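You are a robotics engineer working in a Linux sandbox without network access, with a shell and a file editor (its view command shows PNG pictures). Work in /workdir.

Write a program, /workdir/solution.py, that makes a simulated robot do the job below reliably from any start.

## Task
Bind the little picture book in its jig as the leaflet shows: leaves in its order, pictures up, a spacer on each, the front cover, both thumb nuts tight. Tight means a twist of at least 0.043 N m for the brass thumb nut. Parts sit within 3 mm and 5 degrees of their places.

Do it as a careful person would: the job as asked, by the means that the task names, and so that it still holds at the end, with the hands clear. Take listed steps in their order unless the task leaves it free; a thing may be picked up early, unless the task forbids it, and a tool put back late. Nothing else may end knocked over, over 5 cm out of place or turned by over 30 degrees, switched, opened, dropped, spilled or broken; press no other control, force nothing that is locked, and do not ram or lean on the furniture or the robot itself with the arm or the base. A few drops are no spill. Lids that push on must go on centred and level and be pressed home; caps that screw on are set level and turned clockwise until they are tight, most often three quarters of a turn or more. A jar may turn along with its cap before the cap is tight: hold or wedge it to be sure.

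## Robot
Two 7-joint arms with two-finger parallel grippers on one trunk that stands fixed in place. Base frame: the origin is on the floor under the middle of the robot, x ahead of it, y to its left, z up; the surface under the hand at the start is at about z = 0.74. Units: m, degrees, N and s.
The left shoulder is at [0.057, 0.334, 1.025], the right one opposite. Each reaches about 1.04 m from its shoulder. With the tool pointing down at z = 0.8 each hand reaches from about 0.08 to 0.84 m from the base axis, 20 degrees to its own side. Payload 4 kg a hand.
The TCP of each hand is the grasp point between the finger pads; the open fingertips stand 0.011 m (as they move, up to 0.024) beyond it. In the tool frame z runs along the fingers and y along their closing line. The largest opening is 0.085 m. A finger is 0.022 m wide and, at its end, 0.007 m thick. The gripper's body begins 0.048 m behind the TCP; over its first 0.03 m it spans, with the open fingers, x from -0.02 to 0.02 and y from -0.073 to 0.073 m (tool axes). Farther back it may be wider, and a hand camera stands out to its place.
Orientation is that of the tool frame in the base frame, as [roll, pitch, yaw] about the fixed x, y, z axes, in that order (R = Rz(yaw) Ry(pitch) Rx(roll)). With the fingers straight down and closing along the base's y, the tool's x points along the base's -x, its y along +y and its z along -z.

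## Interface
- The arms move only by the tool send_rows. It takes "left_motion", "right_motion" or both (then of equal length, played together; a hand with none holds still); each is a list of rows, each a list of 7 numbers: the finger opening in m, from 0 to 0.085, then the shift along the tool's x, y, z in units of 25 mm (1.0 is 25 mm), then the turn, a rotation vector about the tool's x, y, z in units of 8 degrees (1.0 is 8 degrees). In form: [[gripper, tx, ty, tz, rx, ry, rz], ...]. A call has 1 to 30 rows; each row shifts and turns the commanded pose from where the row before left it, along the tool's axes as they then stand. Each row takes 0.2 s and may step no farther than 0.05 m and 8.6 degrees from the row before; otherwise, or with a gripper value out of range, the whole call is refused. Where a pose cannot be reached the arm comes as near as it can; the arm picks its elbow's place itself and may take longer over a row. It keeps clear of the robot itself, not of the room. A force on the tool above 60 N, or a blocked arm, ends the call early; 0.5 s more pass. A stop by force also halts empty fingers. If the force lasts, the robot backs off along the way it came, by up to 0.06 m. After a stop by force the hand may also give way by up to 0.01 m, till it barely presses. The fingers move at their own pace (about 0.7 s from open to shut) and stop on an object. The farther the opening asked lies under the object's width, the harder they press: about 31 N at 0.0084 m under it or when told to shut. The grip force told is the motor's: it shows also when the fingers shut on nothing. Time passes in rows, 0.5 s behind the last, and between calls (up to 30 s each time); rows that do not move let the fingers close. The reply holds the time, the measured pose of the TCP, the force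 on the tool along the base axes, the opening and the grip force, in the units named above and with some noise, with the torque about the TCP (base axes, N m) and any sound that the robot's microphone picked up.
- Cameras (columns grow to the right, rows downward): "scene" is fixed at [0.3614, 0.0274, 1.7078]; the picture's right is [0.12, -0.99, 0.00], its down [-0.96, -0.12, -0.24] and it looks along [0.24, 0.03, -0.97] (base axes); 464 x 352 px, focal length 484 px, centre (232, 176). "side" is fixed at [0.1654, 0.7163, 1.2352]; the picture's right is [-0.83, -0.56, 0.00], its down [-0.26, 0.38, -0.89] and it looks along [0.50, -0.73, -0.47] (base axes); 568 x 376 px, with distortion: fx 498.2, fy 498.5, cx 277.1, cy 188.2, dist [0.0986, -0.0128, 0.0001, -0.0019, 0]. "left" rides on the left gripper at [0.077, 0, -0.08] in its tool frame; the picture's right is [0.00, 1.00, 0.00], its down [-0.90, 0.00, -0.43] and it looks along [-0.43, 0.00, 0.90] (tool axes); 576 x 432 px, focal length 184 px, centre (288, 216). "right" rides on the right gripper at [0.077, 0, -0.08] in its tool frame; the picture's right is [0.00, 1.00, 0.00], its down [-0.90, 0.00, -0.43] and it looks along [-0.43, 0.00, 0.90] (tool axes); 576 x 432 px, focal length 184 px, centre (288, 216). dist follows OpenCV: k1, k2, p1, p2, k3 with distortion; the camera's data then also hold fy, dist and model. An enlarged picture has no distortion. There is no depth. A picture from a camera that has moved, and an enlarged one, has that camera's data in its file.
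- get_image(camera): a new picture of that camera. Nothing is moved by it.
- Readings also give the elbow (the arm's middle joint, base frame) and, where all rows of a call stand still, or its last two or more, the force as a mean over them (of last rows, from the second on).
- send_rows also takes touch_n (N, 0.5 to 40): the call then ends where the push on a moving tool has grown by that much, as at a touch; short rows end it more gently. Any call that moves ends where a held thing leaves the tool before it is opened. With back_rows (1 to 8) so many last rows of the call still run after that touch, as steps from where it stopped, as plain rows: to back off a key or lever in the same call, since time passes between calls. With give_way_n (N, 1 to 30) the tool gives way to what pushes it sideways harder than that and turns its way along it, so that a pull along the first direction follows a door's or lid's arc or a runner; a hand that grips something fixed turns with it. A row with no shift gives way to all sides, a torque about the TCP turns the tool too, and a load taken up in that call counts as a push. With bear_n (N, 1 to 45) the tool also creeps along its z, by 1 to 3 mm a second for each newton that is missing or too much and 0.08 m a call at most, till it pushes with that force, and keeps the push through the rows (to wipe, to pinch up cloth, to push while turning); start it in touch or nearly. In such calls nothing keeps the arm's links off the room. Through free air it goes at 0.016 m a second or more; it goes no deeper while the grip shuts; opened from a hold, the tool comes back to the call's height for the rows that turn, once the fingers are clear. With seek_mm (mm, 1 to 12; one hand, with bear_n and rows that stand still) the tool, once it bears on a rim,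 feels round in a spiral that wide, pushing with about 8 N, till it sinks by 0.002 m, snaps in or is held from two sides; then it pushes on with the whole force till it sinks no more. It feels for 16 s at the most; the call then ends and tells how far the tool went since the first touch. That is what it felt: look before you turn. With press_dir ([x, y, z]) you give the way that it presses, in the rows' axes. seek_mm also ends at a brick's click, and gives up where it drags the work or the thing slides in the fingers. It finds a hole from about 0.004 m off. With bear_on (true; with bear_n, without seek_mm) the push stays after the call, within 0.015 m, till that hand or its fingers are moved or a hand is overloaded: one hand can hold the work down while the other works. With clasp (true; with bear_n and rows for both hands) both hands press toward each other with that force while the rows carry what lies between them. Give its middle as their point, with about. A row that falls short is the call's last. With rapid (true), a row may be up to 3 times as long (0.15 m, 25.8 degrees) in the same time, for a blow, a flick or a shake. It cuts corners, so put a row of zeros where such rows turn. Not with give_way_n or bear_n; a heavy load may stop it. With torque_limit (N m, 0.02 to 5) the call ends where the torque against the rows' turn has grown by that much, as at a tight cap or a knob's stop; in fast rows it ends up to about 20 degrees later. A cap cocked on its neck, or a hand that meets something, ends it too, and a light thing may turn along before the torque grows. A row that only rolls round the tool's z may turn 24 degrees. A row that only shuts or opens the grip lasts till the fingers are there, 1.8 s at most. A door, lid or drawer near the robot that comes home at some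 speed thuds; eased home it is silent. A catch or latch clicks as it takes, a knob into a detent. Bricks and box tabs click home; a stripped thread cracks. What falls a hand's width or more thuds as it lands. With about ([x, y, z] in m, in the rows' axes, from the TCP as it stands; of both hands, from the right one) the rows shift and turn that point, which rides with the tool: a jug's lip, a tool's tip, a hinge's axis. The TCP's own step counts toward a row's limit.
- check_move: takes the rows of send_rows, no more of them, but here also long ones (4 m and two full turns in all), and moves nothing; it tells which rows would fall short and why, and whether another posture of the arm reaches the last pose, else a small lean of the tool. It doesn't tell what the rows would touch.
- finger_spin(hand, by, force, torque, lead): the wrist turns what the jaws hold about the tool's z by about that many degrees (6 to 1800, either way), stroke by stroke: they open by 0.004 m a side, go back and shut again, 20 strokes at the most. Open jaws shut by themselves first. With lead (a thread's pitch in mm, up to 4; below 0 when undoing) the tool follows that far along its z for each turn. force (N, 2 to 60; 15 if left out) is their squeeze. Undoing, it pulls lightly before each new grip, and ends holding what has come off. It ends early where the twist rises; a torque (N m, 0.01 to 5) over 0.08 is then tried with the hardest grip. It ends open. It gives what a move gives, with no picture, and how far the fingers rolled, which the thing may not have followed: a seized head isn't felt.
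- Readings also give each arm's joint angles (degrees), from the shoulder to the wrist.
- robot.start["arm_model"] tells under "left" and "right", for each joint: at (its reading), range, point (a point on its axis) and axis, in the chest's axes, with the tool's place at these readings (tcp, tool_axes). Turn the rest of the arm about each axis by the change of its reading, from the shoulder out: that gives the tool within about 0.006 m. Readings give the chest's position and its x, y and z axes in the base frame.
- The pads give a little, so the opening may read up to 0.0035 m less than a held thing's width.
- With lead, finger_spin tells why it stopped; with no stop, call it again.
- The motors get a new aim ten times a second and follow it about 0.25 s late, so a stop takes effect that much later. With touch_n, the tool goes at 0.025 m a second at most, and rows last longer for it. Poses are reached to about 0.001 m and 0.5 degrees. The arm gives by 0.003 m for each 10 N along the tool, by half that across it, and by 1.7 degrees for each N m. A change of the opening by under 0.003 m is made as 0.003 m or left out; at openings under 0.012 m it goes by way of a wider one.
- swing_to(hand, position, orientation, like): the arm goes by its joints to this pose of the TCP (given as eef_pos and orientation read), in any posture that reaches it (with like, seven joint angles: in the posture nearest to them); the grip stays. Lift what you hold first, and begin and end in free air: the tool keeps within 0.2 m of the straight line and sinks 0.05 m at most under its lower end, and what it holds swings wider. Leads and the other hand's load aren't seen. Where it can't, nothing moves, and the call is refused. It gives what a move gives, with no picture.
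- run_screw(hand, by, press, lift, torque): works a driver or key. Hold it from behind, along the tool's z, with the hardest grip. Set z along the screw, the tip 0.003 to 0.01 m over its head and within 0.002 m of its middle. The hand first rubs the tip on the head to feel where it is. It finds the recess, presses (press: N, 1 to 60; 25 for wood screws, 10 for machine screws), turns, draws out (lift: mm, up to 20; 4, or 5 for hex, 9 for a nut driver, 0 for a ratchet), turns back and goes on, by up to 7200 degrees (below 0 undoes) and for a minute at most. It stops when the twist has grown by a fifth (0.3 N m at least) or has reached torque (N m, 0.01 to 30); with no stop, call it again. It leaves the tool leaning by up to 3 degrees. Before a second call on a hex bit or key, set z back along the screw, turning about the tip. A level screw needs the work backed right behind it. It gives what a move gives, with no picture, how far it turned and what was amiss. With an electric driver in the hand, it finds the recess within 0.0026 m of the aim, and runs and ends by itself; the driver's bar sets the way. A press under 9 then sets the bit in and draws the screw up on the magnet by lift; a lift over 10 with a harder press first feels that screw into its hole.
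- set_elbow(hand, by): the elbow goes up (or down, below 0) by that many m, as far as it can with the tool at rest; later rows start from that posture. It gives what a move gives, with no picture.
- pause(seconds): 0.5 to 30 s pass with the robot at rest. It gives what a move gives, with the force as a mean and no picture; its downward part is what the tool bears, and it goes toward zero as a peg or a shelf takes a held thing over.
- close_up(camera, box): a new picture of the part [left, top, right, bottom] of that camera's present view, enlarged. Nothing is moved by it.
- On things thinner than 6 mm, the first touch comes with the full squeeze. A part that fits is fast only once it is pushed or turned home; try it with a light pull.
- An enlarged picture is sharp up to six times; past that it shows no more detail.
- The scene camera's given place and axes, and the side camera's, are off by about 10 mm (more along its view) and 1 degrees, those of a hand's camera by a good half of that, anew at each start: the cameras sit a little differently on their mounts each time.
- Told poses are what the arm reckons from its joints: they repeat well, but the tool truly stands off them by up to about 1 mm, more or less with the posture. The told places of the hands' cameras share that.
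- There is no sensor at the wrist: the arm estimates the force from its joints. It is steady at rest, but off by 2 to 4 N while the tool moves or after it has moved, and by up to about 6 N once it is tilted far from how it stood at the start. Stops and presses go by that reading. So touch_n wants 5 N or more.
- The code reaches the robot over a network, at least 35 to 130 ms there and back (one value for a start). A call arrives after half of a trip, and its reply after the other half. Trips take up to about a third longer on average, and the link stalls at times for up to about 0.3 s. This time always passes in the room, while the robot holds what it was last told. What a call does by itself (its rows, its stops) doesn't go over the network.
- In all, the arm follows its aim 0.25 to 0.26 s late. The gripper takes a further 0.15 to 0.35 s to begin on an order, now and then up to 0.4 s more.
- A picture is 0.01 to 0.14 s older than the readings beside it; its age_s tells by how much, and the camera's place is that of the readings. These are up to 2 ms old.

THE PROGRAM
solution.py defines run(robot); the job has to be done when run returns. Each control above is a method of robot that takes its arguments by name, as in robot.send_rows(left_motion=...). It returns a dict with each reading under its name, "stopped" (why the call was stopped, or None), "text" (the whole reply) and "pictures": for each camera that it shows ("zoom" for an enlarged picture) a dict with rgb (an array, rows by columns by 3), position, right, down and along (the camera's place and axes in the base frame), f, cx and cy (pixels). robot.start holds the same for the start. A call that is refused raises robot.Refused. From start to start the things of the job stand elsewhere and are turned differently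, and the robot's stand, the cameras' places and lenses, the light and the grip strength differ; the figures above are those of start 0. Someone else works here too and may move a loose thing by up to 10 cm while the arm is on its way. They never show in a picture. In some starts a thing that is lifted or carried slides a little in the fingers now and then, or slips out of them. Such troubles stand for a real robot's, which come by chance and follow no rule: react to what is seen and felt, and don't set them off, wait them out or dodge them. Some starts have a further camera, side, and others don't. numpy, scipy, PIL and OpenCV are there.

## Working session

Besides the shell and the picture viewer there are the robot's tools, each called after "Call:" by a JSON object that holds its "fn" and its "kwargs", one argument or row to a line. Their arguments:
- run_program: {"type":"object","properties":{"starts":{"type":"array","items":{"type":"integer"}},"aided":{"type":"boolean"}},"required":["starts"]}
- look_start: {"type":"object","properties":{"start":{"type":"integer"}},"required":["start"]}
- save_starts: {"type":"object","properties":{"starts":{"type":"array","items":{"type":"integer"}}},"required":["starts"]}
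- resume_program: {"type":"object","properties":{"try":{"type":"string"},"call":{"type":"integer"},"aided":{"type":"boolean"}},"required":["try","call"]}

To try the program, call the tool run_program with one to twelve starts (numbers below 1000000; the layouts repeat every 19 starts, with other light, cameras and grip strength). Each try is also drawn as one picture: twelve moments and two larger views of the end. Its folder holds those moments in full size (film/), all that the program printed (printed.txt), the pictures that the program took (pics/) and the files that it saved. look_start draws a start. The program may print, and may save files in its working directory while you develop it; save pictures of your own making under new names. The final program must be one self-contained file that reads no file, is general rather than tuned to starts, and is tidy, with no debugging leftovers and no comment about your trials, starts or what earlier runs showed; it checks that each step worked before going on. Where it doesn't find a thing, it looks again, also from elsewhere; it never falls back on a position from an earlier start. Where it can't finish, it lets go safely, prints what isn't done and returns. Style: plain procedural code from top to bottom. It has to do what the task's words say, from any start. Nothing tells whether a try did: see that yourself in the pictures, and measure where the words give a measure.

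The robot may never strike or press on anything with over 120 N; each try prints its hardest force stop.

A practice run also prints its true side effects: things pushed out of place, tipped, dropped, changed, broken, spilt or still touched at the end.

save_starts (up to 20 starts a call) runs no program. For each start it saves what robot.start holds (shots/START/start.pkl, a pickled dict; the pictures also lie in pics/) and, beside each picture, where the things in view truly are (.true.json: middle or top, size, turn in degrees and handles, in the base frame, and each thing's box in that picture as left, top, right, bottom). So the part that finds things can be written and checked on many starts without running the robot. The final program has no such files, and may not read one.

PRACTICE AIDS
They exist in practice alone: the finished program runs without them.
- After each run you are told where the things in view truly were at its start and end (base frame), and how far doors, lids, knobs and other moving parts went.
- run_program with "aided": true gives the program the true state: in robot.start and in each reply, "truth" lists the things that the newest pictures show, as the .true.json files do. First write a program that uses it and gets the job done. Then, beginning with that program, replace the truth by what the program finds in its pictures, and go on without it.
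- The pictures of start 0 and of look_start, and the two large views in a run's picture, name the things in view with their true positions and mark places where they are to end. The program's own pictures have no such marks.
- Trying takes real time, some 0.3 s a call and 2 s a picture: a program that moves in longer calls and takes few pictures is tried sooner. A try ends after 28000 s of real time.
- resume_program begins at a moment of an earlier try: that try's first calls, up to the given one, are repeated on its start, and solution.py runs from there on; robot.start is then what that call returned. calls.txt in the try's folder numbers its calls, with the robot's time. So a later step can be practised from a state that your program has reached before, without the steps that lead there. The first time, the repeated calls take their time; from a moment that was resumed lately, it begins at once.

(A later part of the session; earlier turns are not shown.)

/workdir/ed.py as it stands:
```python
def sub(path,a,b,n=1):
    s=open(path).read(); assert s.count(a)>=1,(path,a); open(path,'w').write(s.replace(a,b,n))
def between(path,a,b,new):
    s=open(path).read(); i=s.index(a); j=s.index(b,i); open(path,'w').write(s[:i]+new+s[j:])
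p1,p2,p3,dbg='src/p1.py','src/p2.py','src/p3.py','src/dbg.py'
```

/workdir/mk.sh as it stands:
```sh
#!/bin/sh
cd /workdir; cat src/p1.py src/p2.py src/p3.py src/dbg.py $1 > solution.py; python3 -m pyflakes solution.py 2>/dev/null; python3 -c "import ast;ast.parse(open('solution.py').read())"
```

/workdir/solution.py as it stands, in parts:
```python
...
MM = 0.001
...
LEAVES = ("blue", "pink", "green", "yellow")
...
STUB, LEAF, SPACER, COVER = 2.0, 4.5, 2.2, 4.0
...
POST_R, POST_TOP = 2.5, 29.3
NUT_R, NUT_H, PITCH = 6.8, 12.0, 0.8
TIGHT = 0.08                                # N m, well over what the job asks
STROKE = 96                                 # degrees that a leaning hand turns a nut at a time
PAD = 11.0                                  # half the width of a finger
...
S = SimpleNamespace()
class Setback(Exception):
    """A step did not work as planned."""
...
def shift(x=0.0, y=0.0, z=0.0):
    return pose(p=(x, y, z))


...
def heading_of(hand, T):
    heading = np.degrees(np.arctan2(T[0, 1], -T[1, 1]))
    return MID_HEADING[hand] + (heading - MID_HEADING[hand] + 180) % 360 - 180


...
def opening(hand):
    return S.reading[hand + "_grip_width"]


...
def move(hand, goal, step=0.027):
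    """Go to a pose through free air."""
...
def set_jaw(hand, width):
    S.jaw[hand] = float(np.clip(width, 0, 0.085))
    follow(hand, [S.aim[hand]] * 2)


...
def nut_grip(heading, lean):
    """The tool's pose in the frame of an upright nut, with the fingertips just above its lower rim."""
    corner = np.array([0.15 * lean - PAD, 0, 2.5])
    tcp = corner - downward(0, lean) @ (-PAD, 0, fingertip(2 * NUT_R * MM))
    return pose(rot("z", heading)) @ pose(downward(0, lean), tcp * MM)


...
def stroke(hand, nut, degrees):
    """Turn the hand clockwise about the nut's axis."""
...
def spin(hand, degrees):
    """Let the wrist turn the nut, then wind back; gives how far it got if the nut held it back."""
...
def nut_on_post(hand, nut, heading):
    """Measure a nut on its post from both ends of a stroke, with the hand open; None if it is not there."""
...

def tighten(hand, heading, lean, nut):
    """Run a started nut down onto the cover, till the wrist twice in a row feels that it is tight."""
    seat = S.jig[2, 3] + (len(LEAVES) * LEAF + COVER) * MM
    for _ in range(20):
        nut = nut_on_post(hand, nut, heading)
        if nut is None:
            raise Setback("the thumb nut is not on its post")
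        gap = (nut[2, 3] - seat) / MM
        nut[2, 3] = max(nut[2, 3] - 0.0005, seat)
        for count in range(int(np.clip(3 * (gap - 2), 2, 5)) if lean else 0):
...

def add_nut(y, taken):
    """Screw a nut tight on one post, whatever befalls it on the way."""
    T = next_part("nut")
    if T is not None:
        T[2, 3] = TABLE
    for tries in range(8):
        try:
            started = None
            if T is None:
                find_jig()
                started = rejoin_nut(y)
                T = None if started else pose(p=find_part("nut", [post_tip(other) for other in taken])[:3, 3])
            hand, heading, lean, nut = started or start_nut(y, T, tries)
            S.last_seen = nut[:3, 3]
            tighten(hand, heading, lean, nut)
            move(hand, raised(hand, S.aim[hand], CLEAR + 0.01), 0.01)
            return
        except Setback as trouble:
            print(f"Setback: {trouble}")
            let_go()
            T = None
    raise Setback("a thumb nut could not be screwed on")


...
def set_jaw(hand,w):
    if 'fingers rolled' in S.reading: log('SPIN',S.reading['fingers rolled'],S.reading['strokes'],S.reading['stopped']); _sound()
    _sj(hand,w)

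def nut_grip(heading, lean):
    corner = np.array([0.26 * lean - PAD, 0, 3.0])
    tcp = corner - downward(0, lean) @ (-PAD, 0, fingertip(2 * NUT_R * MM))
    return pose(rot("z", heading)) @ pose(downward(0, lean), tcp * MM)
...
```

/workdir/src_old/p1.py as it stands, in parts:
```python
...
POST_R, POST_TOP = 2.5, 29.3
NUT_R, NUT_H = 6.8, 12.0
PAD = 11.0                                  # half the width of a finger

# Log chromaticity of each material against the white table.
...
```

```bash
cd /workdir && cut -c1-260 runs/023_start15/log.txt
```

```text
 646.9 #2 TRUTH [('brass thumb nut', [0.592, -0.13, 0.746], -169.0, 0), ('brass thumb nut', [0.78, -0.012, 0.791], 178.0, 0)]
 647.7 #3   mv r 1 (776.6 -22.9 817.4|-180.0 -26.9 67.9) err [ 0.81 -0.8   0.4 ] F [0.2, -0.3, 2.1] w 0.0236 0.0  
 648.4 #4   mv r 1 (779.3 -17.8 814.1|-180.0 -26.9 67.9) err [ 1.27 -0.91  0.14] F [0.5, 0.4, 0.7] w 0.0236 0.1  
 649.6 #5   mv r 2 (779.1 -17.5 814.5|-180.0 -27.0 67.9) err [ 0.95 -0.52  0.52] F [-0.2, 0.8, 0.6] w 0.0137 17.6  
 649.6 #5 W shut [-0.2  0.8  0.6] [0.06 0.17 0.  ] -0.00182000000000001
 653.4 #6   mv r 16 (775.4 -9.6 814.6|179.9 -26.9 -28.3) err [0.22 0.13 0.57] F [-1.8, 0.4, 1.3] w 0.0132 18.3  
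 653.4 #6 W end [-1.8  0.4  1.3] [-0.01  0.2   0.1 ] 0.10247999999999999
 654.3 #7   mv r 2 (775.4 -9.6 814.6|179.9 -26.9 -28.2) err [0.2  0.12 0.51] F [-1.2, 0.8, 1.2] w 0.0132 17.8  
 654.3 #7 W rest [-1.2  0.8  1.2] [0.01 0.21 0.09] 0.08919999999999996
 655.9 #8   mv r 5 (775.4 -9.6 814.6|179.9 -26.9 -28.2) err [0.18 0.11 0.46] F [-1.4, 1.0, 1.2] w 0.0132 17.9  
 655.9 #8 W rest [-1.4  1.   1.2] [0.02 0.2  0.1 ] 0.09875999999999996
 657.4 #9   mv r 2 (775.4 -9.6 814.6|179.9 -26.9 -28.2) err [0.16 0.1  0.42] F [-1.1, 0.9, 1.2] w 0.024 0.1  
 657.4 #9 W open [-1.1  0.9  1.2] [0.   0.17 0.1 ] 0.09849999999999996
 659.0 #10   mv r 5 (775.4 -9.6 814.6|179.9 -26.9 -28.2) err [0.14 0.09 0.37] F [-1.1, 0.8, 1.2] w 0.024 0.1  
 659.0 #10 W open [-1.1  0.8  1.2] [0.   0.18 0.11] 0.10895999999999996
 659.0 #11 TRUTH [('brass thumb nut', [0.592, -0.13, 0.746], -169.0, 0), ('brass thumb nut', [0.78, -0.012, 0.791], 81.0, 0)]
 663.0 #12   mv r 17 (777.3 -16.2 814.0|179.8 -27.1 68.2) err [-0.89  0.75 -0.26] F [1.2, -0.8, 0.4] w 0.024 0.0  
 663.7 #13   mv r 1 (777.5 -16.6 814.3|179.8 -27.1 68.0) err [-0.53  0.29  0.34] F [1.9, -1.4, 0.3] w 0.024 0.0  
 665.1 #14   mv r 2 (777.8 -16.7 814.4|-180.0 -26.9 67.9) err [-0.17  0.16  0.4 ] F [3.1, -1.7, -0.5] w 0.0139 17.7  
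 665.1 #14 W shut [ 3.1 -1.7 -0.5] [0.28 0.48 0.2 ] 0.21830999999999998
 668.9 #15   mv r 16 (775.0 -10.1 814.8|179.7 -27.1 -28.0) err [-0.4  -0.64  0.76] F [-0.2, 0.2, 4.1] w 0.0139 17.8  
 668.9 #15 W end [-0.2  0.2  4.1] [ 0.14  0.1  -0.07] -0.07062
 669.8 #16   mv r 2 (775.0 -10.1 814.8|179.7 -27.1 -27.9) err [-0.36 -0.58  0.69] F [-0.1, 0.2, 4.3] w 0.0139 17.9  
 669.8 #16 W rest [-0.1  0.2  4.3] [ 0.12  0.07 -0.07] -0.07081000000000001
 671.4 #17   mv r 5 (775.0 -10.0 814.8|179.7 -27.1 -27.9) err [-0.32 -0.42  0.62] F [0.0, 0.3, 4.4] w 0.0139 17.7  
 671.4 #17 W rest [0.  0.3 4.4] [ 0.12  0.07 -0.06] -0.0615
 672.7 #18   mv r 2 (775.0 -9.6 813.3|179.7 -27.1 -27.9) err [-0.29  0.02 -0.94] F [0.6, 0.3, 1.0] w 0.024 0.0  
 672.7 #18 W open [0.6 0.3 1. ] [0.14 0.23 0.08] 0.07706
 674.3 #19   mv r 5 (775.0 -9.6 813.5|179.7 -27.1 -27.9) err [-0.26  0.02 -0.65] F [0.5, 0.3, 1.0] w 0.024 0.0  
 674.3 #19 W open [0.5 0.3 1. ] [0.13 0.22 0.09] 0.08729999999999999
 674.3 #20 TRUTH [('brass thumb nut', [0.592, -0.13, 0.746], -169.0, 0), ('brass thumb nut', [0.779, -0.012, 0.791], -15.0, 0)]
 678.3 #21   mv r 17 (776.8 -16.8 813.6|179.9 -27.0 68.1) err [-1.33  0.19 -0.48] F [0.4, 0.4, 3.3] w 0.024 0.0  
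 679.0 #22   mv r 1 (777.2 -17.3 813.9|179.8 -27.0 68.0) err [-0.83 -0.41 -0.06] F [0.7, 0.0, 3.0] w 0.024 0.0  
 680.4 #23   mv r 2 (777.3 -17.3 814.1|179.8 -27.0 68.0) err [-0.64 -0.37  0.14] F [0.8, 0.0, 3.0] w 0.0139 18.0  
 680.4 #23 W shut [0.8 0.  3. ] [-0.06  0.36  0.  ] 0.00424
 684.3 #24   mv r 16 (774.1 -9.6 814.2|-179.8 -26.8 -28.3) err [-1.18 -0.23  0.23] F [-0.1, -0.2, 3.0] w 0.0137 17.6  
 684.3 #24 W end [-0.1 -0.2  3. ] [0.1  0.11 0.1 ] 0.10142000000000001
 685.3 #25   mv r 2 (774.2 -9.6 814.2|-179.9 -26.8 -28.2) err [-0.96 -0.21  0.21] F [-0.3, 0.0, 2.2] w 0.0137 17.3  
 685.3 #25 W rest [-0.3  0.   2.2] [0.1  0.12 0.1 ] 0.10072
 686.8 #26   mv r 5 (774.2 -9.7 814.2|-179.8 -26.8 -28.2) err [-0.87 -0.29  0.18] F [-0.4, 0.1, 2.0] w 0.0137 17.5  
 686.8 #26 W rest [-0.4  0.1  2. ] [0.11 0.12 0.1 ] 0.10034
 688.2 #27   mv r 2 (774.2 -9.7 814.2|-179.9 -26.8 -28.2) err [-0.78 -0.26  0.17] F [-0.6, 0.0, 1.9] w 0.024 0.0  
 688.2 #27 W open [-0.6  0.   1.9] [0.09 0.13 0.1 ] 0.10138000000000001
 689.7 #28   mv r 5 (774.2 -9.7 814.2|-179.8 -26.8 -28.2) err [-0.7  -0.23  0.15] F [-0.5, 0.0, 2.0] w 0.024 0.1  
 689.7 #28 W open [-0.5  0.   2. ] [0.1  0.14 0.1 ] 0.10115
 689.7 #29 TRUTH [('brass thumb nut', [0.592, -0.13, 0.746], -169.0, 0), ('brass thumb nut', [0.779, -0.012, 0.79], -109.0, 0)]
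 693.8 #30   mv r 17 (776.1 -18.1 813.7|179.9 -27.2 68.2) err [-1.95 -0.7  -0.37] F [0.9, -0.6, 1.5] w 0.024 0.0  
 694.5 #31   mv r 1 (776.4 -18.3 813.9|179.8 -27.2 68.0) err [-1.63 -1.41 -0.06] F [0.4, -0.4, 1.4] w 0.024 0.1  
 695.9 #32   mv r 2 (777.1 -17.7 813.9|179.9 -27.2 68.0) err [-0.76 -0.67 -0.06] F [1.1, 1.4, 2.6] w 0.0137 17.1  
 695.9 #32 W shut [1.1 1.4 2.6] [-0.22  0.17  0.03] 0.03220999999999998
 699.6 #33   mv r 16 (773.1 -9.1 813.9|180.0 -26.8 -27.7) err [-2.06  0.17 -0.05] F [-0.2, 0.0, 1.9] w 0.0139 18.2  
 699.6 #33 W end [-0.2  0.   1.9] [ 0.14  0.23 -0.04] -0.039420000000000004
 700.6 #34   mv r 2 (773.2 -9.9 814.1|180.0 -26.8 -27.7) err [-1.76 -0.65  0.15] F [-0.8, 0.5, 1.5] w 0.0139 18.7  
 700.6 #34 W rest [-0.8  0.5  1.5] [ 0.16  0.23 -0.06] -0.06172000000000001
 702.1 #35   mv r 5 (773.3 -10.0 814.1|180.0 -26.8 -27.7) err [-1.48 -0.69  0.14] F [-0.9, 0.3, 1.4] w 0.0139 18.6  
 702.1 #35 W rest [-0.9  0.3  1.4] [ 0.15  0.23 -0.07] -0.07021000000000002
 703.5 #36   mv r 2 (773.3 -9.9 814.1|180.0 -26.8 -28.2) err [-1.33 -0.52  0.12] F [-0.3, -1.8, 2.0] w 0.0244 0.0  
 703.5 #36 W open [-0.3 -1.8  2. ] [0.37 0.35 0.05] 0.06269000000000008
 705.2 #37   mv r 5 (773.2 -9.9 814.0|180.0 -26.8 -28.2) err [-1.3  -0.47  0.01] F [-0.4, -1.8, 2.1] w 0.0244 0.1  
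 705.2 #37 W open [-0.4 -1.8  2.1] [0.37 0.34 0.05] 0.06308000000000005
 705.2 #38 TRUTH [('brass thumb nut', [0.592, -0.13, 0.746], -169.0, 0), ('brass thumb nut', [0.779, -0.013, 0.79], 174.0, 0)]
 709.0 #39   mv r 16 (776.0 -17.6 814.0|179.9 -27.3 68.1) err [-2.08  0.26  0.01] F [0.4, 0.7, 3.1] w 0.0244 0.1  
 709.7 #40   mv r 1 (777.0 -16.2 814.4|179.8 -27.3 68.0) err [-1.03  0.69  0.44] F [1.5, 0.8, 3.4] w 0.0244 0.0  
 711.1 #41   mv r 2 (777.2 -16.4 814.4|179.9 -27.3 67.9) err [-0.72  0.42  0.39] F [2.0, 1.1, 2.8] w 0.0137 16.8  
 711.1 #41 W shut [2.  1.1 2.8] [-0.16  0.56  0.1 ] 0.10571999999999998
 714.8 #42   mv r 16 (773.9 -9.4 814.9|179.9 -27.1 -27.9) err [-1.57 -0.04  0.85] F [-0.3, -0.8, 2.0] w 0.0139 18.0  
 714.8 #42 W end [-0.3 -0.8  2. ] [0.38 0.17 0.14] 0.14566
 715.8 #43   mv r 2 (773.9 -9.4 815.0|179.9 -27.0 -27.9) err [-1.42 -0.03  0.87] F [-0.4, -0.3, 2.0] w 0.0139 17.3  
 715.8 #43 W rest [-0.4 -0.3  2. ] [0.39 0.19 0.12] 0.12287
 717.4 #44   mv r 5 (773.9 -9.5 815.0|179.9 -27.0 -27.9) err [-1.27 -0.13  0.78] F [-0.5, -0.3, 1.9] w 0.0139 18.0  
 717.4 #44 W rest [-0.5 -0.3  1.9] [0.39 0.2  0.11] 0.11308
 718.7 #45   mv r 2 (774.1 -10.6 815.3|179.9 -27.0 -27.9) err [-0.95 -1.22  1.  ] F [0.1, -0.5, 0.8] w 0.024 0.1  
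 718.7 #45 W open [ 0.1 -0.5  0.8] [0.35 0.11 0.  ] 0.0028100000000000082
 720.2 #46   mv r 5 (774.1 -10.6 815.3|179.9 -27.0 -27.9) err [-0.85 -1.1   0.9 ] F [0.1, -0.5, 0.8] w 0.024 0.1  
 720.2 #46 W open [ 0.1 -0.5  0.8] [0.34 0.1  0.  ] 0.0028100000000000082
 720.2 #47 TRUTH [('brass thumb nut', [0.592, -0.13, 0.746], -169.0, 0), ('brass thumb nut', [0.78, -0.013, 0.79], 173.0, 0)]
 724.1 #48   mv r 16 (778.5 -18.2 814.9|180.0 -27.1 68.2) err [ 0.34 -0.85  0.41] F [1.0, 0.0, 2.4] w 0.024 0.1  
 724.8 #49   mv r 1 (778.1 -17.1 814.8|180.0 -27.1 68.1) err [ 0.07 -0.21  0.84] F [1.5, -0.1, 1.5] w 0.024 0.0  
 726.2 #50   mv r 2 (778.1 -17.1 814.9|180.0 -27.1 68.1) err [ 0.07 -0.19  0.85] F [1.3, -0.1, 1.6] w 0.0137 17.6  
 726.2 #50 W shut [ 1.3 -0.1  1.6] [-0.01  0.35  0.06] 0.06682
 730.6 #51   mv r 16 (774.8 -9.3 814.3|-179.8 -27.2 -28.3) err [-0.5   0.24  0.17] F [0.1, -0.3, 0.1] w 0.0184 0.0  stopped in row 16 (right hand): the held thing left the tool; the commanded pose is now th
 730.6 #51 W end [ 0.1 -0.3  0.1] [0.18 0.18 0.03] 0.03128999999999999
 731.5 #52   mv r 2 (774.8 -9.5 814.4|-179.8 -27.2 -28.3) err [ 0.  -0.2  0.1] F [0.3, -0.4, 0.6] w 0.0139 17.8  
 731.5 #52 W rest [ 0.3 -0.4  0.6] [0.17 0.22 0.02] 0.021329999999999995
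 733.1 #53   mv r 5 (774.8 -9.5 814.4|-179.8 -27.2 -28.3) err [ 0.   -0.18  0.09] F [0.2, -0.2, 0.5] w 0.0139 18.3  
 733.1 #53 W rest [ 0.2 -0.2  0.5] [0.17 0.21 0.01] 0.010539999999999997
 734.5 #54   mv r 2 (774.8 -9.5 814.4|-179.8 -27.2 -28.3) err [ 0.   -0.16  0.08] F [0.3, -0.3, 0.5] w 0.0244 0.0  
 734.5 #54 W open [ 0.3 -0.3  0.5] [0.18 0.22 0.02] 0.020809999999999995
 736.0 #55   mv r 5 (774.8 -9.5 814.4|-179.8 -27.2 -28.3) err [ 0.   -0.15  0.07] F [0.4, -0.2, 0.6] w 0.0244 0.0  
 736.0 #55 W open [ 0.4 -0.2  0.6] [0.17 0.23 0.02] 0.020039999999999995
 736.0 #56 TRUTH [('brass thumb nut', [0.592, -0.13, 0.746], -169.0, 0), ('brass thumb nut', [0.78, -0.012, 0.79], 174.0, 0)]
 740.0 #57   mv r 17 (776.9 -18.6 813.6|-179.7 -27.4 68.1) err [-1.05 -1.15 -0.73] F [2.2, -0.9, 1.2] w 0.0244 0.1  
 740.9 #58   mv r 1 (778.1 -17.5 813.9|179.9 -27.0 68.2) err [ 0.07 -0.61 -0.06] F [2.0, -0.9, 2.6] w 0.0244 0.0  
 742.5 #59   mv r 2 (778.1 -17.5 814.0|179.9 -27.0 68.2) err [ 0.07 -0.55  0.04] F [2.1, -0.9, 2.5] w 0.0137 16.6  
 742.5 #59 W shut [ 2.1 -0.9  2.5] [-0.07  0.5   0.05] 0.06326000000000001
 746.2 #60   mv r 16 (773.9 -9.2 815.7|-179.8 -26.7 -28.2) err [-1.33  0.33  1.74] F [-4.3, -0.4, 4.5] w 0.0139 16.9  
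 746.2 #60 W end [-4.3 -0.4  4.5] [ 0.   -0.09  0.09] 0.10447999999999999
 747.2 #61   mv r 2 (773.9 -9.1 815.7|-179.8 -26.8 -28.2) err [-1.2   0.39  1.56] F [-4.5, -0.4, 4.8] w 0.0139 16.6  
 747.2 #61 W rest [-4.5 -0.4  4.8] [ 0.02 -0.08  0.09] 0.10549
 748.8 #62   mv r 5 (773.9 -9.1 815.7|-179.8 -26.8 -28.2) err [-1.08  0.36  1.41] F [-4.6, -0.4, 4.8] w 0.0139 17.1  
 748.8 #62 W rest [-4.6 -0.4  4.8] [ 0.02 -0.09  0.1 ] 0.11578
 749.9 #63   mv r 2 (774.1 -10.0 813.3|-179.8 -26.8 -28.2) err [-0.77 -0.58 -1.13] F [-0.8, 0.5, 0.8] w 0.024 0.0  
 749.9 #63 W open [-0.8  0.5  0.8] [0.18 0.03 0.01] 0.008649999999999993
 751.5 #64   mv r 5 (774.1 -10.0 813.5|-179.8 -26.8 -28.2) err [-0.69 -0.52 -0.82] F [-0.9, 0.4, 0.7] w 0.024 0.1  
 751.5 #64 W open [-0.9  0.4  0.7] [0.18 0.02 0.02] 0.019439999999999995
 751.5 #65 TRUTH [('brass thumb nut', [0.592, -0.13, 0.746], -169.0, 0), ('brass thumb nut', [0.78, -0.012, 0.79], 173.0, 0)]
 755.5 #66   mv r 17 (778.1 -17.7 814.3|180.0 -26.8 68.2) err [ 0.   -0.19  0.06] F [1.2, 0.3, 2.7] w 0.024 0.0  
 756.2 #67   mv r 1 (778.0 -17.1 813.9|180.0 -26.8 68.1) err [-0.03 -0.21 -0.06] F [0.4, 0.4, 2.6] w 0.024 0.0  
 757.6 #68   mv r 2 (777.9 -17.0 814.0|180.0 -26.8 68.1) err [-0.12 -0.09  0.04] F [0.2, 0.5, 2.5] w 0.0137 17.6  
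 757.6 #68 W shut [0.2 0.5 2.5] [-0.21  0.35 -0.02] -0.020049999999999995
 761.3 #69   mv r 16 (775.1 -9.9 814.4|179.9 -26.8 -27.9) err [-0.22 -0.39  0.44] F [-0.2, -0.8, 2.9] w 0.0139 18.8  
 761.3 #69 W end [-0.2 -0.8  2.9] [0.06 0.22 0.07] 0.07434000000000002
 762.3 #70   mv r 2 (775.1 -9.9 814.4|179.9 -26.8 -27.8) err [-0.2  -0.35  0.39] F [0.1, -0.6, 2.6] w 0.0139 18.5  
 762.3 #70 W rest [ 0.1 -0.6  2.6] [0.07 0.2  0.06] 0.06273000000000001
 763.8 #71   mv r 5 (775.0 -9.8 814.4|179.9 -26.8 -27.8) err [-0.28 -0.22  0.36] F [0.1, -0.4, 2.6] w 0.0139 18.5  
 763.8 #71 W rest [ 0.1 -0.4  2.6] [0.07 0.2  0.07] 0.07178000000000001
 765.2 #72   mv r 2 (775.0 -9.9 814.4|179.9 -26.8 -27.8) err [-0.25 -0.3   0.32] F [-0.2, 0.0, 2.8] w 0.024 0.1  
 765.2 #72 W open [-0.2  0.   2.8] [0.11 0.21 0.07] 0.07042000000000001
 766.7 #73   mv r 5 (775.0 -9.9 814.4|179.9 -26.8 -27.8) err [-0.22 -0.27  0.29] F [-0.2, 0.0, 2.8] w 0.024 0.0  
 766.7 #73 W open [-0.2  0.   2.8] [0.11 0.21 0.06] 0.060419999999999995
 766.7 #74 TRUTH [('brass thumb nut', [0.592, -0.13, 0.746], -169.0, 0), ('brass thumb nut', [0.779, -0.012, 0.79], 174.0, 0)]
 766.7 #74 time_s: 766.7
left_eef_pos: [0.3609, 0.4003, 1.0096]
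left_orientation: [-179.9, 0.0, -50.2]
left_ft_force: [-0.2, -2.5, -0.3]
left_mean force: [-0.05, -2.44, -0.16]
left_torque: [0.28, -0.07, 0.04]
left_grip_width: 0.0665
left_gripper_force: 0.0
left_joint angles: [-79.2, 31.0, -96.0, 109.3, 31.8, 76.4, 24.2]
left_elbow: [0.087, 0.5399, 1.3889]
right_eef_pos: [0.775, -0.0099, 0.8144]
right_orientation: [179.9, -26.8, -27.8]
right_ft_force: [-0.2, 0.0, 2.8]
right_mean force: [-0.21, -0.01, 2.78]
right_torque: [0.11, 0.21, 0.06]
right_grip_width: 0.024
right_gripper_force: 0.0
right_joint angles: [31.7, 71.8, -5.7, 30.6, 31.3, 67.0, -70.4]
right_elbow: [0.4029, -0.1251, 1.1568]
right joints allow a turn about the tool's z of: [110.0, -250.0]
chest position: [-0.0002, -0.0001, 1.0248]
chest axes: [[1.0, 0.0, 0.0], [0.0, 1.0, 0.0], [0.0, 0.0, 1.0]]
```

```bash
cd /workdir && python3 - <<'E'
exec(open('/workdir/ed.py').read())
sub(p3,'corner = np.array([0.15 * lean - PAD, 0, 2.5])','corner = np.array([0.24 * lean - PAD, 0, 2.5])')
sub(p1,'NUT_R, NUT_H, PITCH = 6.8, 12.0, 0.8\n','NUT_R, NUT_H = 6.8, 12.0\nPITCH, THREAD = 0.8, 4.8                    # a nut\'s travel in one turn, and from the tip down to the cover\n')
between(p3,'def tighten(hand','def add_nut(','''def nut_gap(hand, nut, heading):
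    """Where a nut that has to be on its post is, and how far above the cover in mm."""
    nut = nut_on_post(hand, nut, heading)
    if nut is None:
        raise Setback("the thumb nut is not on its post")
    return nut, (nut[2, 3] - S.jig[2, 3]) / MM - len(LEAVES) * LEAF - COVER


def spin_tight(hand, heading, nut):
    """Run a nut down with an upright hand, till the wrist twice in a row feels that it is tight."""
    felt = False
    for _ in range(10):
        nut, gap = nut_gap(hand, nut, heading)
        if felt and gap > 2.6:
            raise Setback("the thumb nut jams above the cover")
        nut = shift(z=-min(0.5, gap) * MM) @ nut
        stroke(hand, nut, STROKE / 2)
        move(hand, nut @ nut_grip(heading, 0))
        rolled = spin(hand, 90 if felt else 720)
        if felt and rolled is not None and rolled < 45:
            return
        felt = rolled is not None
    raise Setback("the thumb nut does not get tight")


def stroke_tight(hand, heading, lean, nut):
    """Run a nut down with a leaning hand.

    Its wrist cannot tell the nut's twist from the post's, so it turns on past the end of the thread.
    There the pads slip on the knurl, which takes more twist than the job asks.
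    """
    advance = PITCH * STROKE / 360
    nut, gap = nut_gap(hand, nut, heading)
    to_go = min(gap + 1, THREAD) + PITCH
    for _ in range(8):
        low = shift(z=-min(1, gap) * MM) @ nut
        for count in range(min(6, int(np.ceil(to_go / advance)))):
            stroke(hand, nut, heading_of(hand, S.aim[hand]) - heading - STROKE / 2)
            move(hand, shift(z=-np.clip(gap - 1, 0, count * advance) * MM) @ low @ nut_grip(heading + STROKE / 2, lean))
            set_jaw(hand, 0.009)
            stroke(hand, nut, STROKE)
            to_go -= advance * (opening(hand) / MM > 2 * NUT_R - 1.5)
            set_jaw(hand, 0.024)
        nut, gap = nut_gap(hand, nut, heading)
        if to_go <= 0 and gap < 2.6:
            return
        to_go = to_go if to_go > 0 else gap
    raise Setback("the thumb nut does not get tight")


''')
sub(p3,'''            tighten(hand, heading, lean, nut)
''','''            if lean:
                stroke_tight(hand, heading, lean, nut)
            else:
                spin_tight(hand, heading, nut)
''')
E
./mk.sh src/drop.py; tail -3 solution.py
```

```text
    return _f2(hand,poses,**o)
_wrap('add_flat',_arm); _wrap('add_nut',_arm)
SEED=0; DROPS={'leaf':1,'spacer':1,'cover':1,'nut':1}
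```

```bash
cd /workdir && ./mk.sh && nproc && df -h /workdir | tail -1
```

```text
2
/dev/vda        252G  3.2G   78G   4% /
```

Call:
{"fn": "run_program", "kwargs": {
  "starts": [34,29,21,20,23,24]
}}

```text
start 34: the program ran to its end; ended at 1198 s after 1015 calls; force stops 0; side effects: mini back tipped; mini back on the floor; mini leaf blue on the floor; mini spacer0 on the floor; mini leaf pink on the floor; mini spacer1 on the floor; picture: runs/024_start34/film.png
truly, at the start (base frame, m): blue picture leaf middle [0.678, 0.085, 0.756], turned -11.0 degrees; card spacer middle [0.651, -0.002, 0.755], turned -88.0 degrees; pink picture leaf middle [0.754, -0.284, 0.756], turned 10.0 degrees; card spacer middle [0.653, -0.046, 0.755], turned -88.0 degrees; green picture leaf middle [0.71, 0.242, 0.756], turned -11.0 degrees; card spacer middle [0.654, -0.09, 0.755], turned -88.0 degrees; yellow picture leaf middle [0.694, 0.164, 0.756], turned -11.0 degrees; card spacer middle [0.656, -0.134, 0.755], turned -88.0 degrees; front cover middle [0.74, -0.205, 0.756], turned 10.0 degrees; brass thumb nut middle [0.592, -0.13, 0.746], turned -169.0 degrees; brass thumb nut middle [0.638, -0.241, 0.746], turned 115.0 degrees; long leaf rest middle [0.694, 0.164, 0.747], turned -101.0 degrees; spacer rest middle [0.653, -0.068, 0.747], turned -88.0 degrees; blue tape gun middle [0.579, 0.439, 0.769], turned 10.0 degrees
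truly, at the end (base frame, m): blue picture leaf middle [0.361, -0.251, 0.028], turned -4.0 degrees; card spacer middle [0.314, -0.246, 0.028], turned -4.0 degrees; pink picture leaf middle [0.361, -0.25, 0.024], turned -4.0 degrees; card spacer middle [0.314, -0.246, 0.024], turned -3.0 degrees; green picture leaf middle [0.361, -0.248, 0.019], turned -3.0 degrees; card spacer middle [0.315, -0.247, 0.033], turned -4.0 degrees; yellow picture leaf middle [0.36, -0.248, 0.015], turned -3.0 degrees; card spacer middle [0.313, -0.246, 0.02], turned -3.0 degrees; front cover middle [0.359, -0.247, 0.011], turned -3.0 degrees; brass thumb nut middle [0.313, -0.224, 0.007], turned 97.0 degrees; brass thumb nut middle [0.311, -0.264, 0.007], turned 87.0 degrees; blue tape gun middle [0.579, 0.439, 0.769], turned 10.0 degrees; blue pen barrel middle [0.618, -0.473, 0.794], turned -90.0 degrees; red pen refill middle [0.618, -0.519, 0.806], turned -90.0 degrees; red pen barrel middle [0.66, -0.473, 0.794], turned -90.0 degrees; brown carton right bottom flap middle [0.46, 0.655, 0.744], turned to -0.0 degrees (shut 90.0, open 0.0)
truly, parts that move: brown carton right bottom flap turns from 90 (shut) to 0 (open) degrees: -0 at the start, -0 to -0 on the way, -0 at the end; brown carton back bottom flap turns from 90 (shut) to 0 (open) degrees: 0 at the start, 0 to 0 on the way, 0 at the end; brown carton right wall turns from 90 (shut) to 0 (open) degrees: 2 at the start, 2 to 2 on the way, 2 at the end; brown carton back wall turns from 90 (shut) to 0 (open) degrees: 178 at the start, 178 to 178 on the way, 178 at the end
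#587 Setback: the thumb nut cannot be made out in the fingers
#592 Setback: the right hand falls short of its aim
#619 Setback: the thumb nut cannot be made out from close by
#643 Setback: the thumb nut cannot be made out from close by
#667 Setback: the thumb nut cannot be made out from close by
#748 Setback: the thumb nut does not go on the post
#753 Setback: the right hand falls short of its aim
#756 SOUND thud, thud
#841 Setback: the thumb nut is nowhere to be seen
#928 Setback: the thumb nut is nowhere to be seen
#1015 Setback: the thumb nut is nowhere to be seen
#1015 Not finished: the thumb nuts (a thumb nut could not be screwed on).

start 29: the program ran to its end; ended at 1020 s after 597 calls; force stops 0; side effects: none; picture: runs/024_start29/film.png
truly, at the start (base frame, m): blue picture leaf middle [0.7, 0.075, 0.756], turned 5.0 degrees; card spacer middle [0.583, 0.058, 0.755], turned -93.0 degrees; pink picture leaf middle [0.702, -0.286, 0.756], turned -2.0 degrees; card spacer middle [0.58, 0.014, 0.755], turned -93.0 degrees; green picture leaf middle [0.686, 0.234, 0.756], turned 5.0 degrees; card spacer middle [0.578, -0.03, 0.755], turned -93.0 degrees; yellow picture leaf middle [0.693, 0.155, 0.756], turned 5.0 degrees; card spacer middle [0.575, -0.074, 0.755], turned -93.0 degrees; front cover middle [0.705, -0.206, 0.756], turned -2.0 degrees; brass thumb nut middle [0.556, -0.116, 0.746], turned -55.0 degrees; brass thumb nut middle [0.572, -0.169, 0.746], turned 90.0 degrees; spacer rest middle [0.579, -0.008, 0.747], turned -93.0 degrees; long leaf rest middle [0.693, 0.155, 0.747], turned -85.0 degrees; blue pen barrel middle [0.568, -0.473, 0.794], turned -90.0 degrees; red pen barrel middle [0.61, -0.473, 0.794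], turned -90.0 degrees; short leaf rest middle [0.703, -0.246, 0.747], turned -92.0 degrees
truly, at the end (base frame, m): blue picture leaf middle [0.711, -0.06, 0.764], turned -89.0 degrees; card spacer middle [0.711, -0.013, 0.778], turned -90.0 degrees; pink picture leaf middle [0.711, -0.061, 0.769], turned -90.0 degrees; card spacer middle [0.711, -0.013, 0.769], turned -89.0 degrees; green picture leaf middle [0.711, -0.06, 0.773], turned -90.0 degrees; card spacer middle [0.711, -0.013, 0.765], turned -89.0 degrees; yellow picture leaf middle [0.711, -0.061, 0.777], turned -90.0 degrees; card spacer middle [0.711, -0.014, 0.774], turned -90.0 degrees; front cover middle [0.711, -0.061, 0.782], turned -90.0 degrees; brass thumb nut middle [0.691, -0.013, 0.79], turned -14.0 degrees; brass thumb nut middle [0.731, -0.013, 0.79], turned 123.0 degrees; blue pen barrel middle [0.568, -0.473, 0.794], turned -90.0 degrees; blue tape gun middle [0.529, 0.439, 0.769], turned 10.0 degrees; red pen refill middle [0.568, -0.519, 0.806], turned -90.0 degrees; red pen barrel middle [0.61, -0.473, 0.794], turned -90.0 degrees; black pen refill middle [0.61, -0.519, 0.806], turned -90.0 degrees
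#596 The book is bound and both thumb nuts are tight.

start 21: the program ran to its end; ended at 999 s after 605 calls; force stops 0; side effects: none; picture: runs/024_start21/film.png
truly, at the start (base frame, m): blue picture leaf middle [0.648, 0.127, 0.756], turned 18.0 degrees; card spacer middle [0.539, 0.058, 0.755], turned -90.0 degrees; pink picture leaf middle [0.655, -0.213, 0.756], turned 4.0 degrees; card spacer middle [0.539, 0.014, 0.755], turned -90.0 degrees; green picture leaf middle [0.599, 0.28, 0.756], turned 18.0 degrees; card spacer middle [0.539, -0.03, 0.755], turned -90.0 degrees; yellow picture leaf middle [0.623, 0.204, 0.756], turned 18.0 degrees; card spacer middle [0.538, -0.074, 0.755], turned -90.0 degrees; front cover middle [0.65, -0.133, 0.756], turned 4.0 degrees; brass thumb nut middle [0.48, -0.074, 0.746], turned -90.0 degrees; brass thumb nut middle [0.649, -0.271, 0.746], turned 79.0 degrees; short leaf rest middle [0.653, -0.173, 0.747], turned -86.0 degrees; blue pen barrel middle [0.518, -0.423, 0.794], turned -90.0 degrees; spacer rest middle [0.539, -0.008, 0.747], turned -90.0 degrees; red pen barrel middle [0.56, -0.423, 0.794], turned -90.0 degrees; purple pen barrel middle [0.602, -0.423, 0.794], turned -90.0 degrees
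truly, at the end (base frame, m): blue picture leaf middle [0.661, -0.01, 0.764], turned -88.0 degrees; card spacer middle [0.659, 0.037, 0.778], turned -89.0 degrees; pink picture leaf middle [0.66, -0.01, 0.769], turned -88.0 degrees; card spacer middle [0.658, 0.037, 0.769], turned -88.0 degrees; green picture leaf middle [0.66, -0.01, 0.773], turned -89.0 degrees; card spacer middle [0.659, 0.037, 0.765], turned -88.0 degrees; yellow picture leaf middle [0.66, -0.01, 0.777], turned -89.0 degrees; card spacer middle [0.658, 0.037, 0.774], turned -88.0 degrees; front cover middle [0.66, -0.01, 0.782], turned -88.0 degrees; brass thumb nut middle [0.639, 0.037, 0.79], turned -46.0 degrees; brass thumb nut middle [0.679, 0.038, 0.79], turned 114.0 degrees; blue pen barrel middle [0.518, -0.423, 0.794], turned -90.0 degrees; red pen refill middle [0.518, -0.469, 0.806], turned -90.0 degrees; red pen barrel middle [0.56, -0.423, 0.794], turned -90.0 degrees; black pen refill middle [0.56, -0.469, 0.806], turned -90.0 degrees; blue tape gun middle [0.479, 0.489, 0.769], turned 10.0 degrees
#604 The book is bound and both thumb nuts are tight.

start 20: the program ran to its end; ended at 12 s after 8 calls; force stops 0; side effects: none; picture: runs/024_start20/film.png
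truly, at the start (base frame, m): blue picture leaf middle [0.585, 0.235, 0.756], turned 8.0 degrees; card spacer middle [0.448, 0.195, 0.755], turned -83.0 degrees; pink picture leaf middle [0.596, -0.129, 0.756], turned 7.0 degrees; card spacer middle [0.454, 0.151, 0.755], turned -83.0 degrees; green picture leaf middle [0.564, 0.394, 0.756], turned 8.0 degrees; card spacer middle [0.459, 0.108, 0.755], turned -83.0 degrees; yellow picture leaf middle [0.575, 0.314, 0.756], turned 8.0 degrees; card spacer middle [0.464, 0.064, 0.755], turned -83.0 degrees; front cover middle [0.586, -0.05, 0.756], turned 7.0 degrees; brass thumb nut middle [0.443, 0.013, 0.746], turned -157.0 degrees; brass thumb nut middle [0.442, -0.117, 0.746], turned 93.0 degrees; long leaf rest middle [0.575, 0.314, 0.747], turned -82.0 degrees; spacer rest middle [0.456, 0.13, 0.747], turned -83.0 degrees; back cover middle [0.61, 0.09, 0.775], turned -90.0 degrees; binding jig middle [0.61, 0.09, 0.751], turned -90.0 degrees; blue tape gun middle [0.429, 0.589, 0.769], turned 10.0 degrees
truly, at the end (base frame, m): blue picture leaf middle [0.585, 0.235, 0.756], turned 8.0 degrees; card spacer middle [0.448, 0.195, 0.755], turned -83.0 degrees; pink picture leaf middle [0.596, -0.129, 0.756], turned 7.0 degrees; card spacer middle [0.454, 0.151, 0.755], turned -83.0 degrees; green picture leaf middle [0.564, 0.394, 0.756], turned 8.0 degrees; card spacer middle [0.459, 0.108, 0.755], turned -83.0 degrees; yellow picture leaf middle [0.575, 0.314, 0.756], turned 8.0 degrees; card spacer middle [0.464, 0.064, 0.755], turned -83.0 degrees; front cover middle [0.586, -0.05, 0.756], turned 7.0 degrees; brass thumb nut middle [0.443, 0.013, 0.746], turned -157.0 degrees; brass thumb nut middle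 [0.442, -0.117, 0.746], turned 93.0 degrees; red pen refill middle [0.468, -0.369, 0.806], turned -90.0 degrees; blue pen barrel middle [0.468, -0.323, 0.794], turned -90.0 degrees; black pen refill middle [0.51, -0.369, 0.806], turned -90.0 degrees; red pen barrel middle [0.51, -0.323, 0.794], turned -90.0 degrees; green pen refill middle [0.552, -0.369, 0.806], turned -90.0 degrees
#5 Not finished: the leaves and spacers, the front cover, the thumb nuts (the left hand falls short of its aim).
#9 A hand is not parked: the left hand falls short of its aim

start 23: the program ran to its end; ended at 800 s after 428 calls; force stops 0; side effects: none; picture: runs/024_start23/film.png
truly, at the start (base frame, m): blue picture leaf middle [0.605, 0.03, 0.756], turned -5.0 degrees; card spacer middle [0.518, -0.071, 0.755], turned -79.0 degrees; pink picture leaf middle [0.642, -0.378, 0.756], turned -8.0 degrees; card spacer middle [0.527, -0.114, 0.755], turned -79.0 degrees; green picture leaf middle [0.62, 0.189, 0.756], turned -5.0 degrees; card spacer middle [0.535, -0.157, 0.755], turned -79.0 degrees; yellow picture leaf middle [0.613, 0.109, 0.756], turned -5.0 degrees; card spacer middle [0.543, -0.2, 0.755], turned -79.0 degrees; front cover middle [0.653, -0.299, 0.756], turned -8.0 degrees; brass thumb nut middle [0.556, -0.244, 0.746], turned 89.0 degrees; brass thumb nut middle [0.489, -0.267, 0.746], turned 109.0 degrees; long leaf rest middle [0.613, 0.109, 0.747], turned -95.0 degrees; blue tape gun middle [0.479, 0.389, 0.769], turned 10.0 degrees; blue pen barrel middle [0.518, -0.523, 0.794], turned -90.0 degrees; red pen barrel middle [0.56, -0.523, 0.794], turned -90.0 degrees; red pen refill middle [0.518, -0.569, 0.806], turned -90.0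 degrees
truly, at the end (base frame, m): blue picture leaf middle [0.661, -0.109, 0.764], turned -89.0 degrees; card spacer middle [0.66, -0.062, 0.765], turned -90.0 degrees; pink picture leaf middle [0.66, -0.11, 0.769], turned -89.0 degrees; card spacer middle [0.66, -0.062, 0.769], turned -88.0 degrees; green picture leaf middle [0.66, -0.109, 0.773], turned -90.0 degrees; card spacer middle [0.66, -0.062, 0.774], turned -89.0 degrees; yellow picture leaf middle [0.66, -0.109, 0.777], turned -89.0 degrees; card spacer middle [0.66, -0.062, 0.778], turned -89.0 degrees; front cover middle [0.66, -0.109, 0.782], turned -89.0 degrees; brass thumb nut middle [0.68, -0.062, 0.79], turned 136.0 degrees; brass thumb nut middle [0.64, -0.063, 0.79], turned 164.0 degrees; blue tape gun middle [0.479, 0.389, 0.769], turned 10.0 degrees; blue pen barrel middle [0.518, -0.523, 0.794], turned -90.0 degrees; red pen refill middle [0.518, -0.569, 0.806], turned -90.0 degrees; red pen barrel middle [0.56, -0.523, 0.794], turned -90.0 degrees; black pen refill middle [0.56, -0.569, 0.806], turned -90.0 degrees
truly, parts that move: brown carton right bottom flap turns from 90 (shut) to 0 (open) degrees: -0 at the start, -0 to -0 on the way, -0 at the end; brown carton right wall turns from 90 (shut) to 0 (open) degrees: 2 at the start, 2 to 2 on the way, 2 at the end; brown carton back bottom flap turns from 90 (shut) to 0 (open) degrees: 0 at the start, 0 to 0 on the way, 0 at the end
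#427 The book is bound and both thumb nuts are tight.

start 24: the program ran to its end; ended at 828 s after 438 calls; force stops 0; side effects: none; picture: runs/024_start24/film.png
truly, at the start (base frame, m): blue picture leaf middle [0.534, 0.143, 0.756], turned -4.0 degrees; card spacer middle [0.46, 0.027, 0.755], turned -69.0 degrees; pink picture leaf middle [0.6, -0.249, 0.756], turned -3.0 degrees; card spacer middle [0.476, -0.014, 0.755], turned -69.0 degrees; green picture leaf middle [0.544, 0.302, 0.756], turned -4.0 degrees; card spacer middle [0.493, -0.054, 0.755], turned -69.0 degrees; yellow picture leaf middle [0.539, 0.223, 0.756], turned -4.0 degrees; card spacer middle [0.509, -0.095, 0.755], turned -69.0 degrees; front cover middle [0.605, -0.169, 0.756], turned -3.0 degrees; brass thumb nut middle [0.488, -0.179, 0.746], turned 87.0 degrees; brass thumb nut middle [0.49, -0.267, 0.746], turned -156.0 degrees; long leaf rest middle [0.539, 0.223, 0.747], turned -94.0 degrees; back cover middle [0.61, -0.01, 0.775], turned -90.0 degrees; binding jig middle [0.61, -0.01, 0.751], turned -90.0 degrees; spacer rest middle [0.485, -0.034, 0.747], turned -69.0 degrees; blue pen barrel middle [0.468, -0.423, 0.794], turned -90.0 degrees
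truly, at the end (base frame, m): blue picture leaf middle [0.611, -0.009, 0.764], turned -89.0 degrees; card spacer middle [0.61, 0.038, 0.778], turned -90.0 degrees; pink picture leaf middle [0.611, -0.009, 0.769], turned -89.0 degrees; card spacer middle [0.611, 0.038, 0.769], turned -89.0 degrees; green picture leaf middle [0.611, -0.009, 0.773], turned -90.0 degrees; card spacer middle [0.61, 0.038, 0.765], turned -89.0 degrees; yellow picture leaf middle [0.611, -0.009, 0.777], turned -90.0 degrees; card spacer middle [0.61, 0.038, 0.774], turned -90.0 degrees; front cover middle [0.61, -0.009, 0.782], turned -90.0 degrees; brass thumb nut middle [0.59, 0.038, 0.79], turned 137.0 degrees; brass thumb nut middle [0.63, 0.038, 0.79], turned -103.0 degrees; blue pen barrel middle [0.468, -0.423, 0.794], turned -90.0 degrees; red pen refill middle [0.468, -0.469, 0.806], turned -90.0 degrees; red pen barrel middle [0.51, -0.423, 0.794], turned -90.0 degrees; black pen refill middle [0.51, -0.469, 0.806], turned -90.0 degrees; blue tape gun middle [0.429, 0.489, 0.769], turned 10.0 degrees
#437 The book is bound and both thumb nuts are tight.
```

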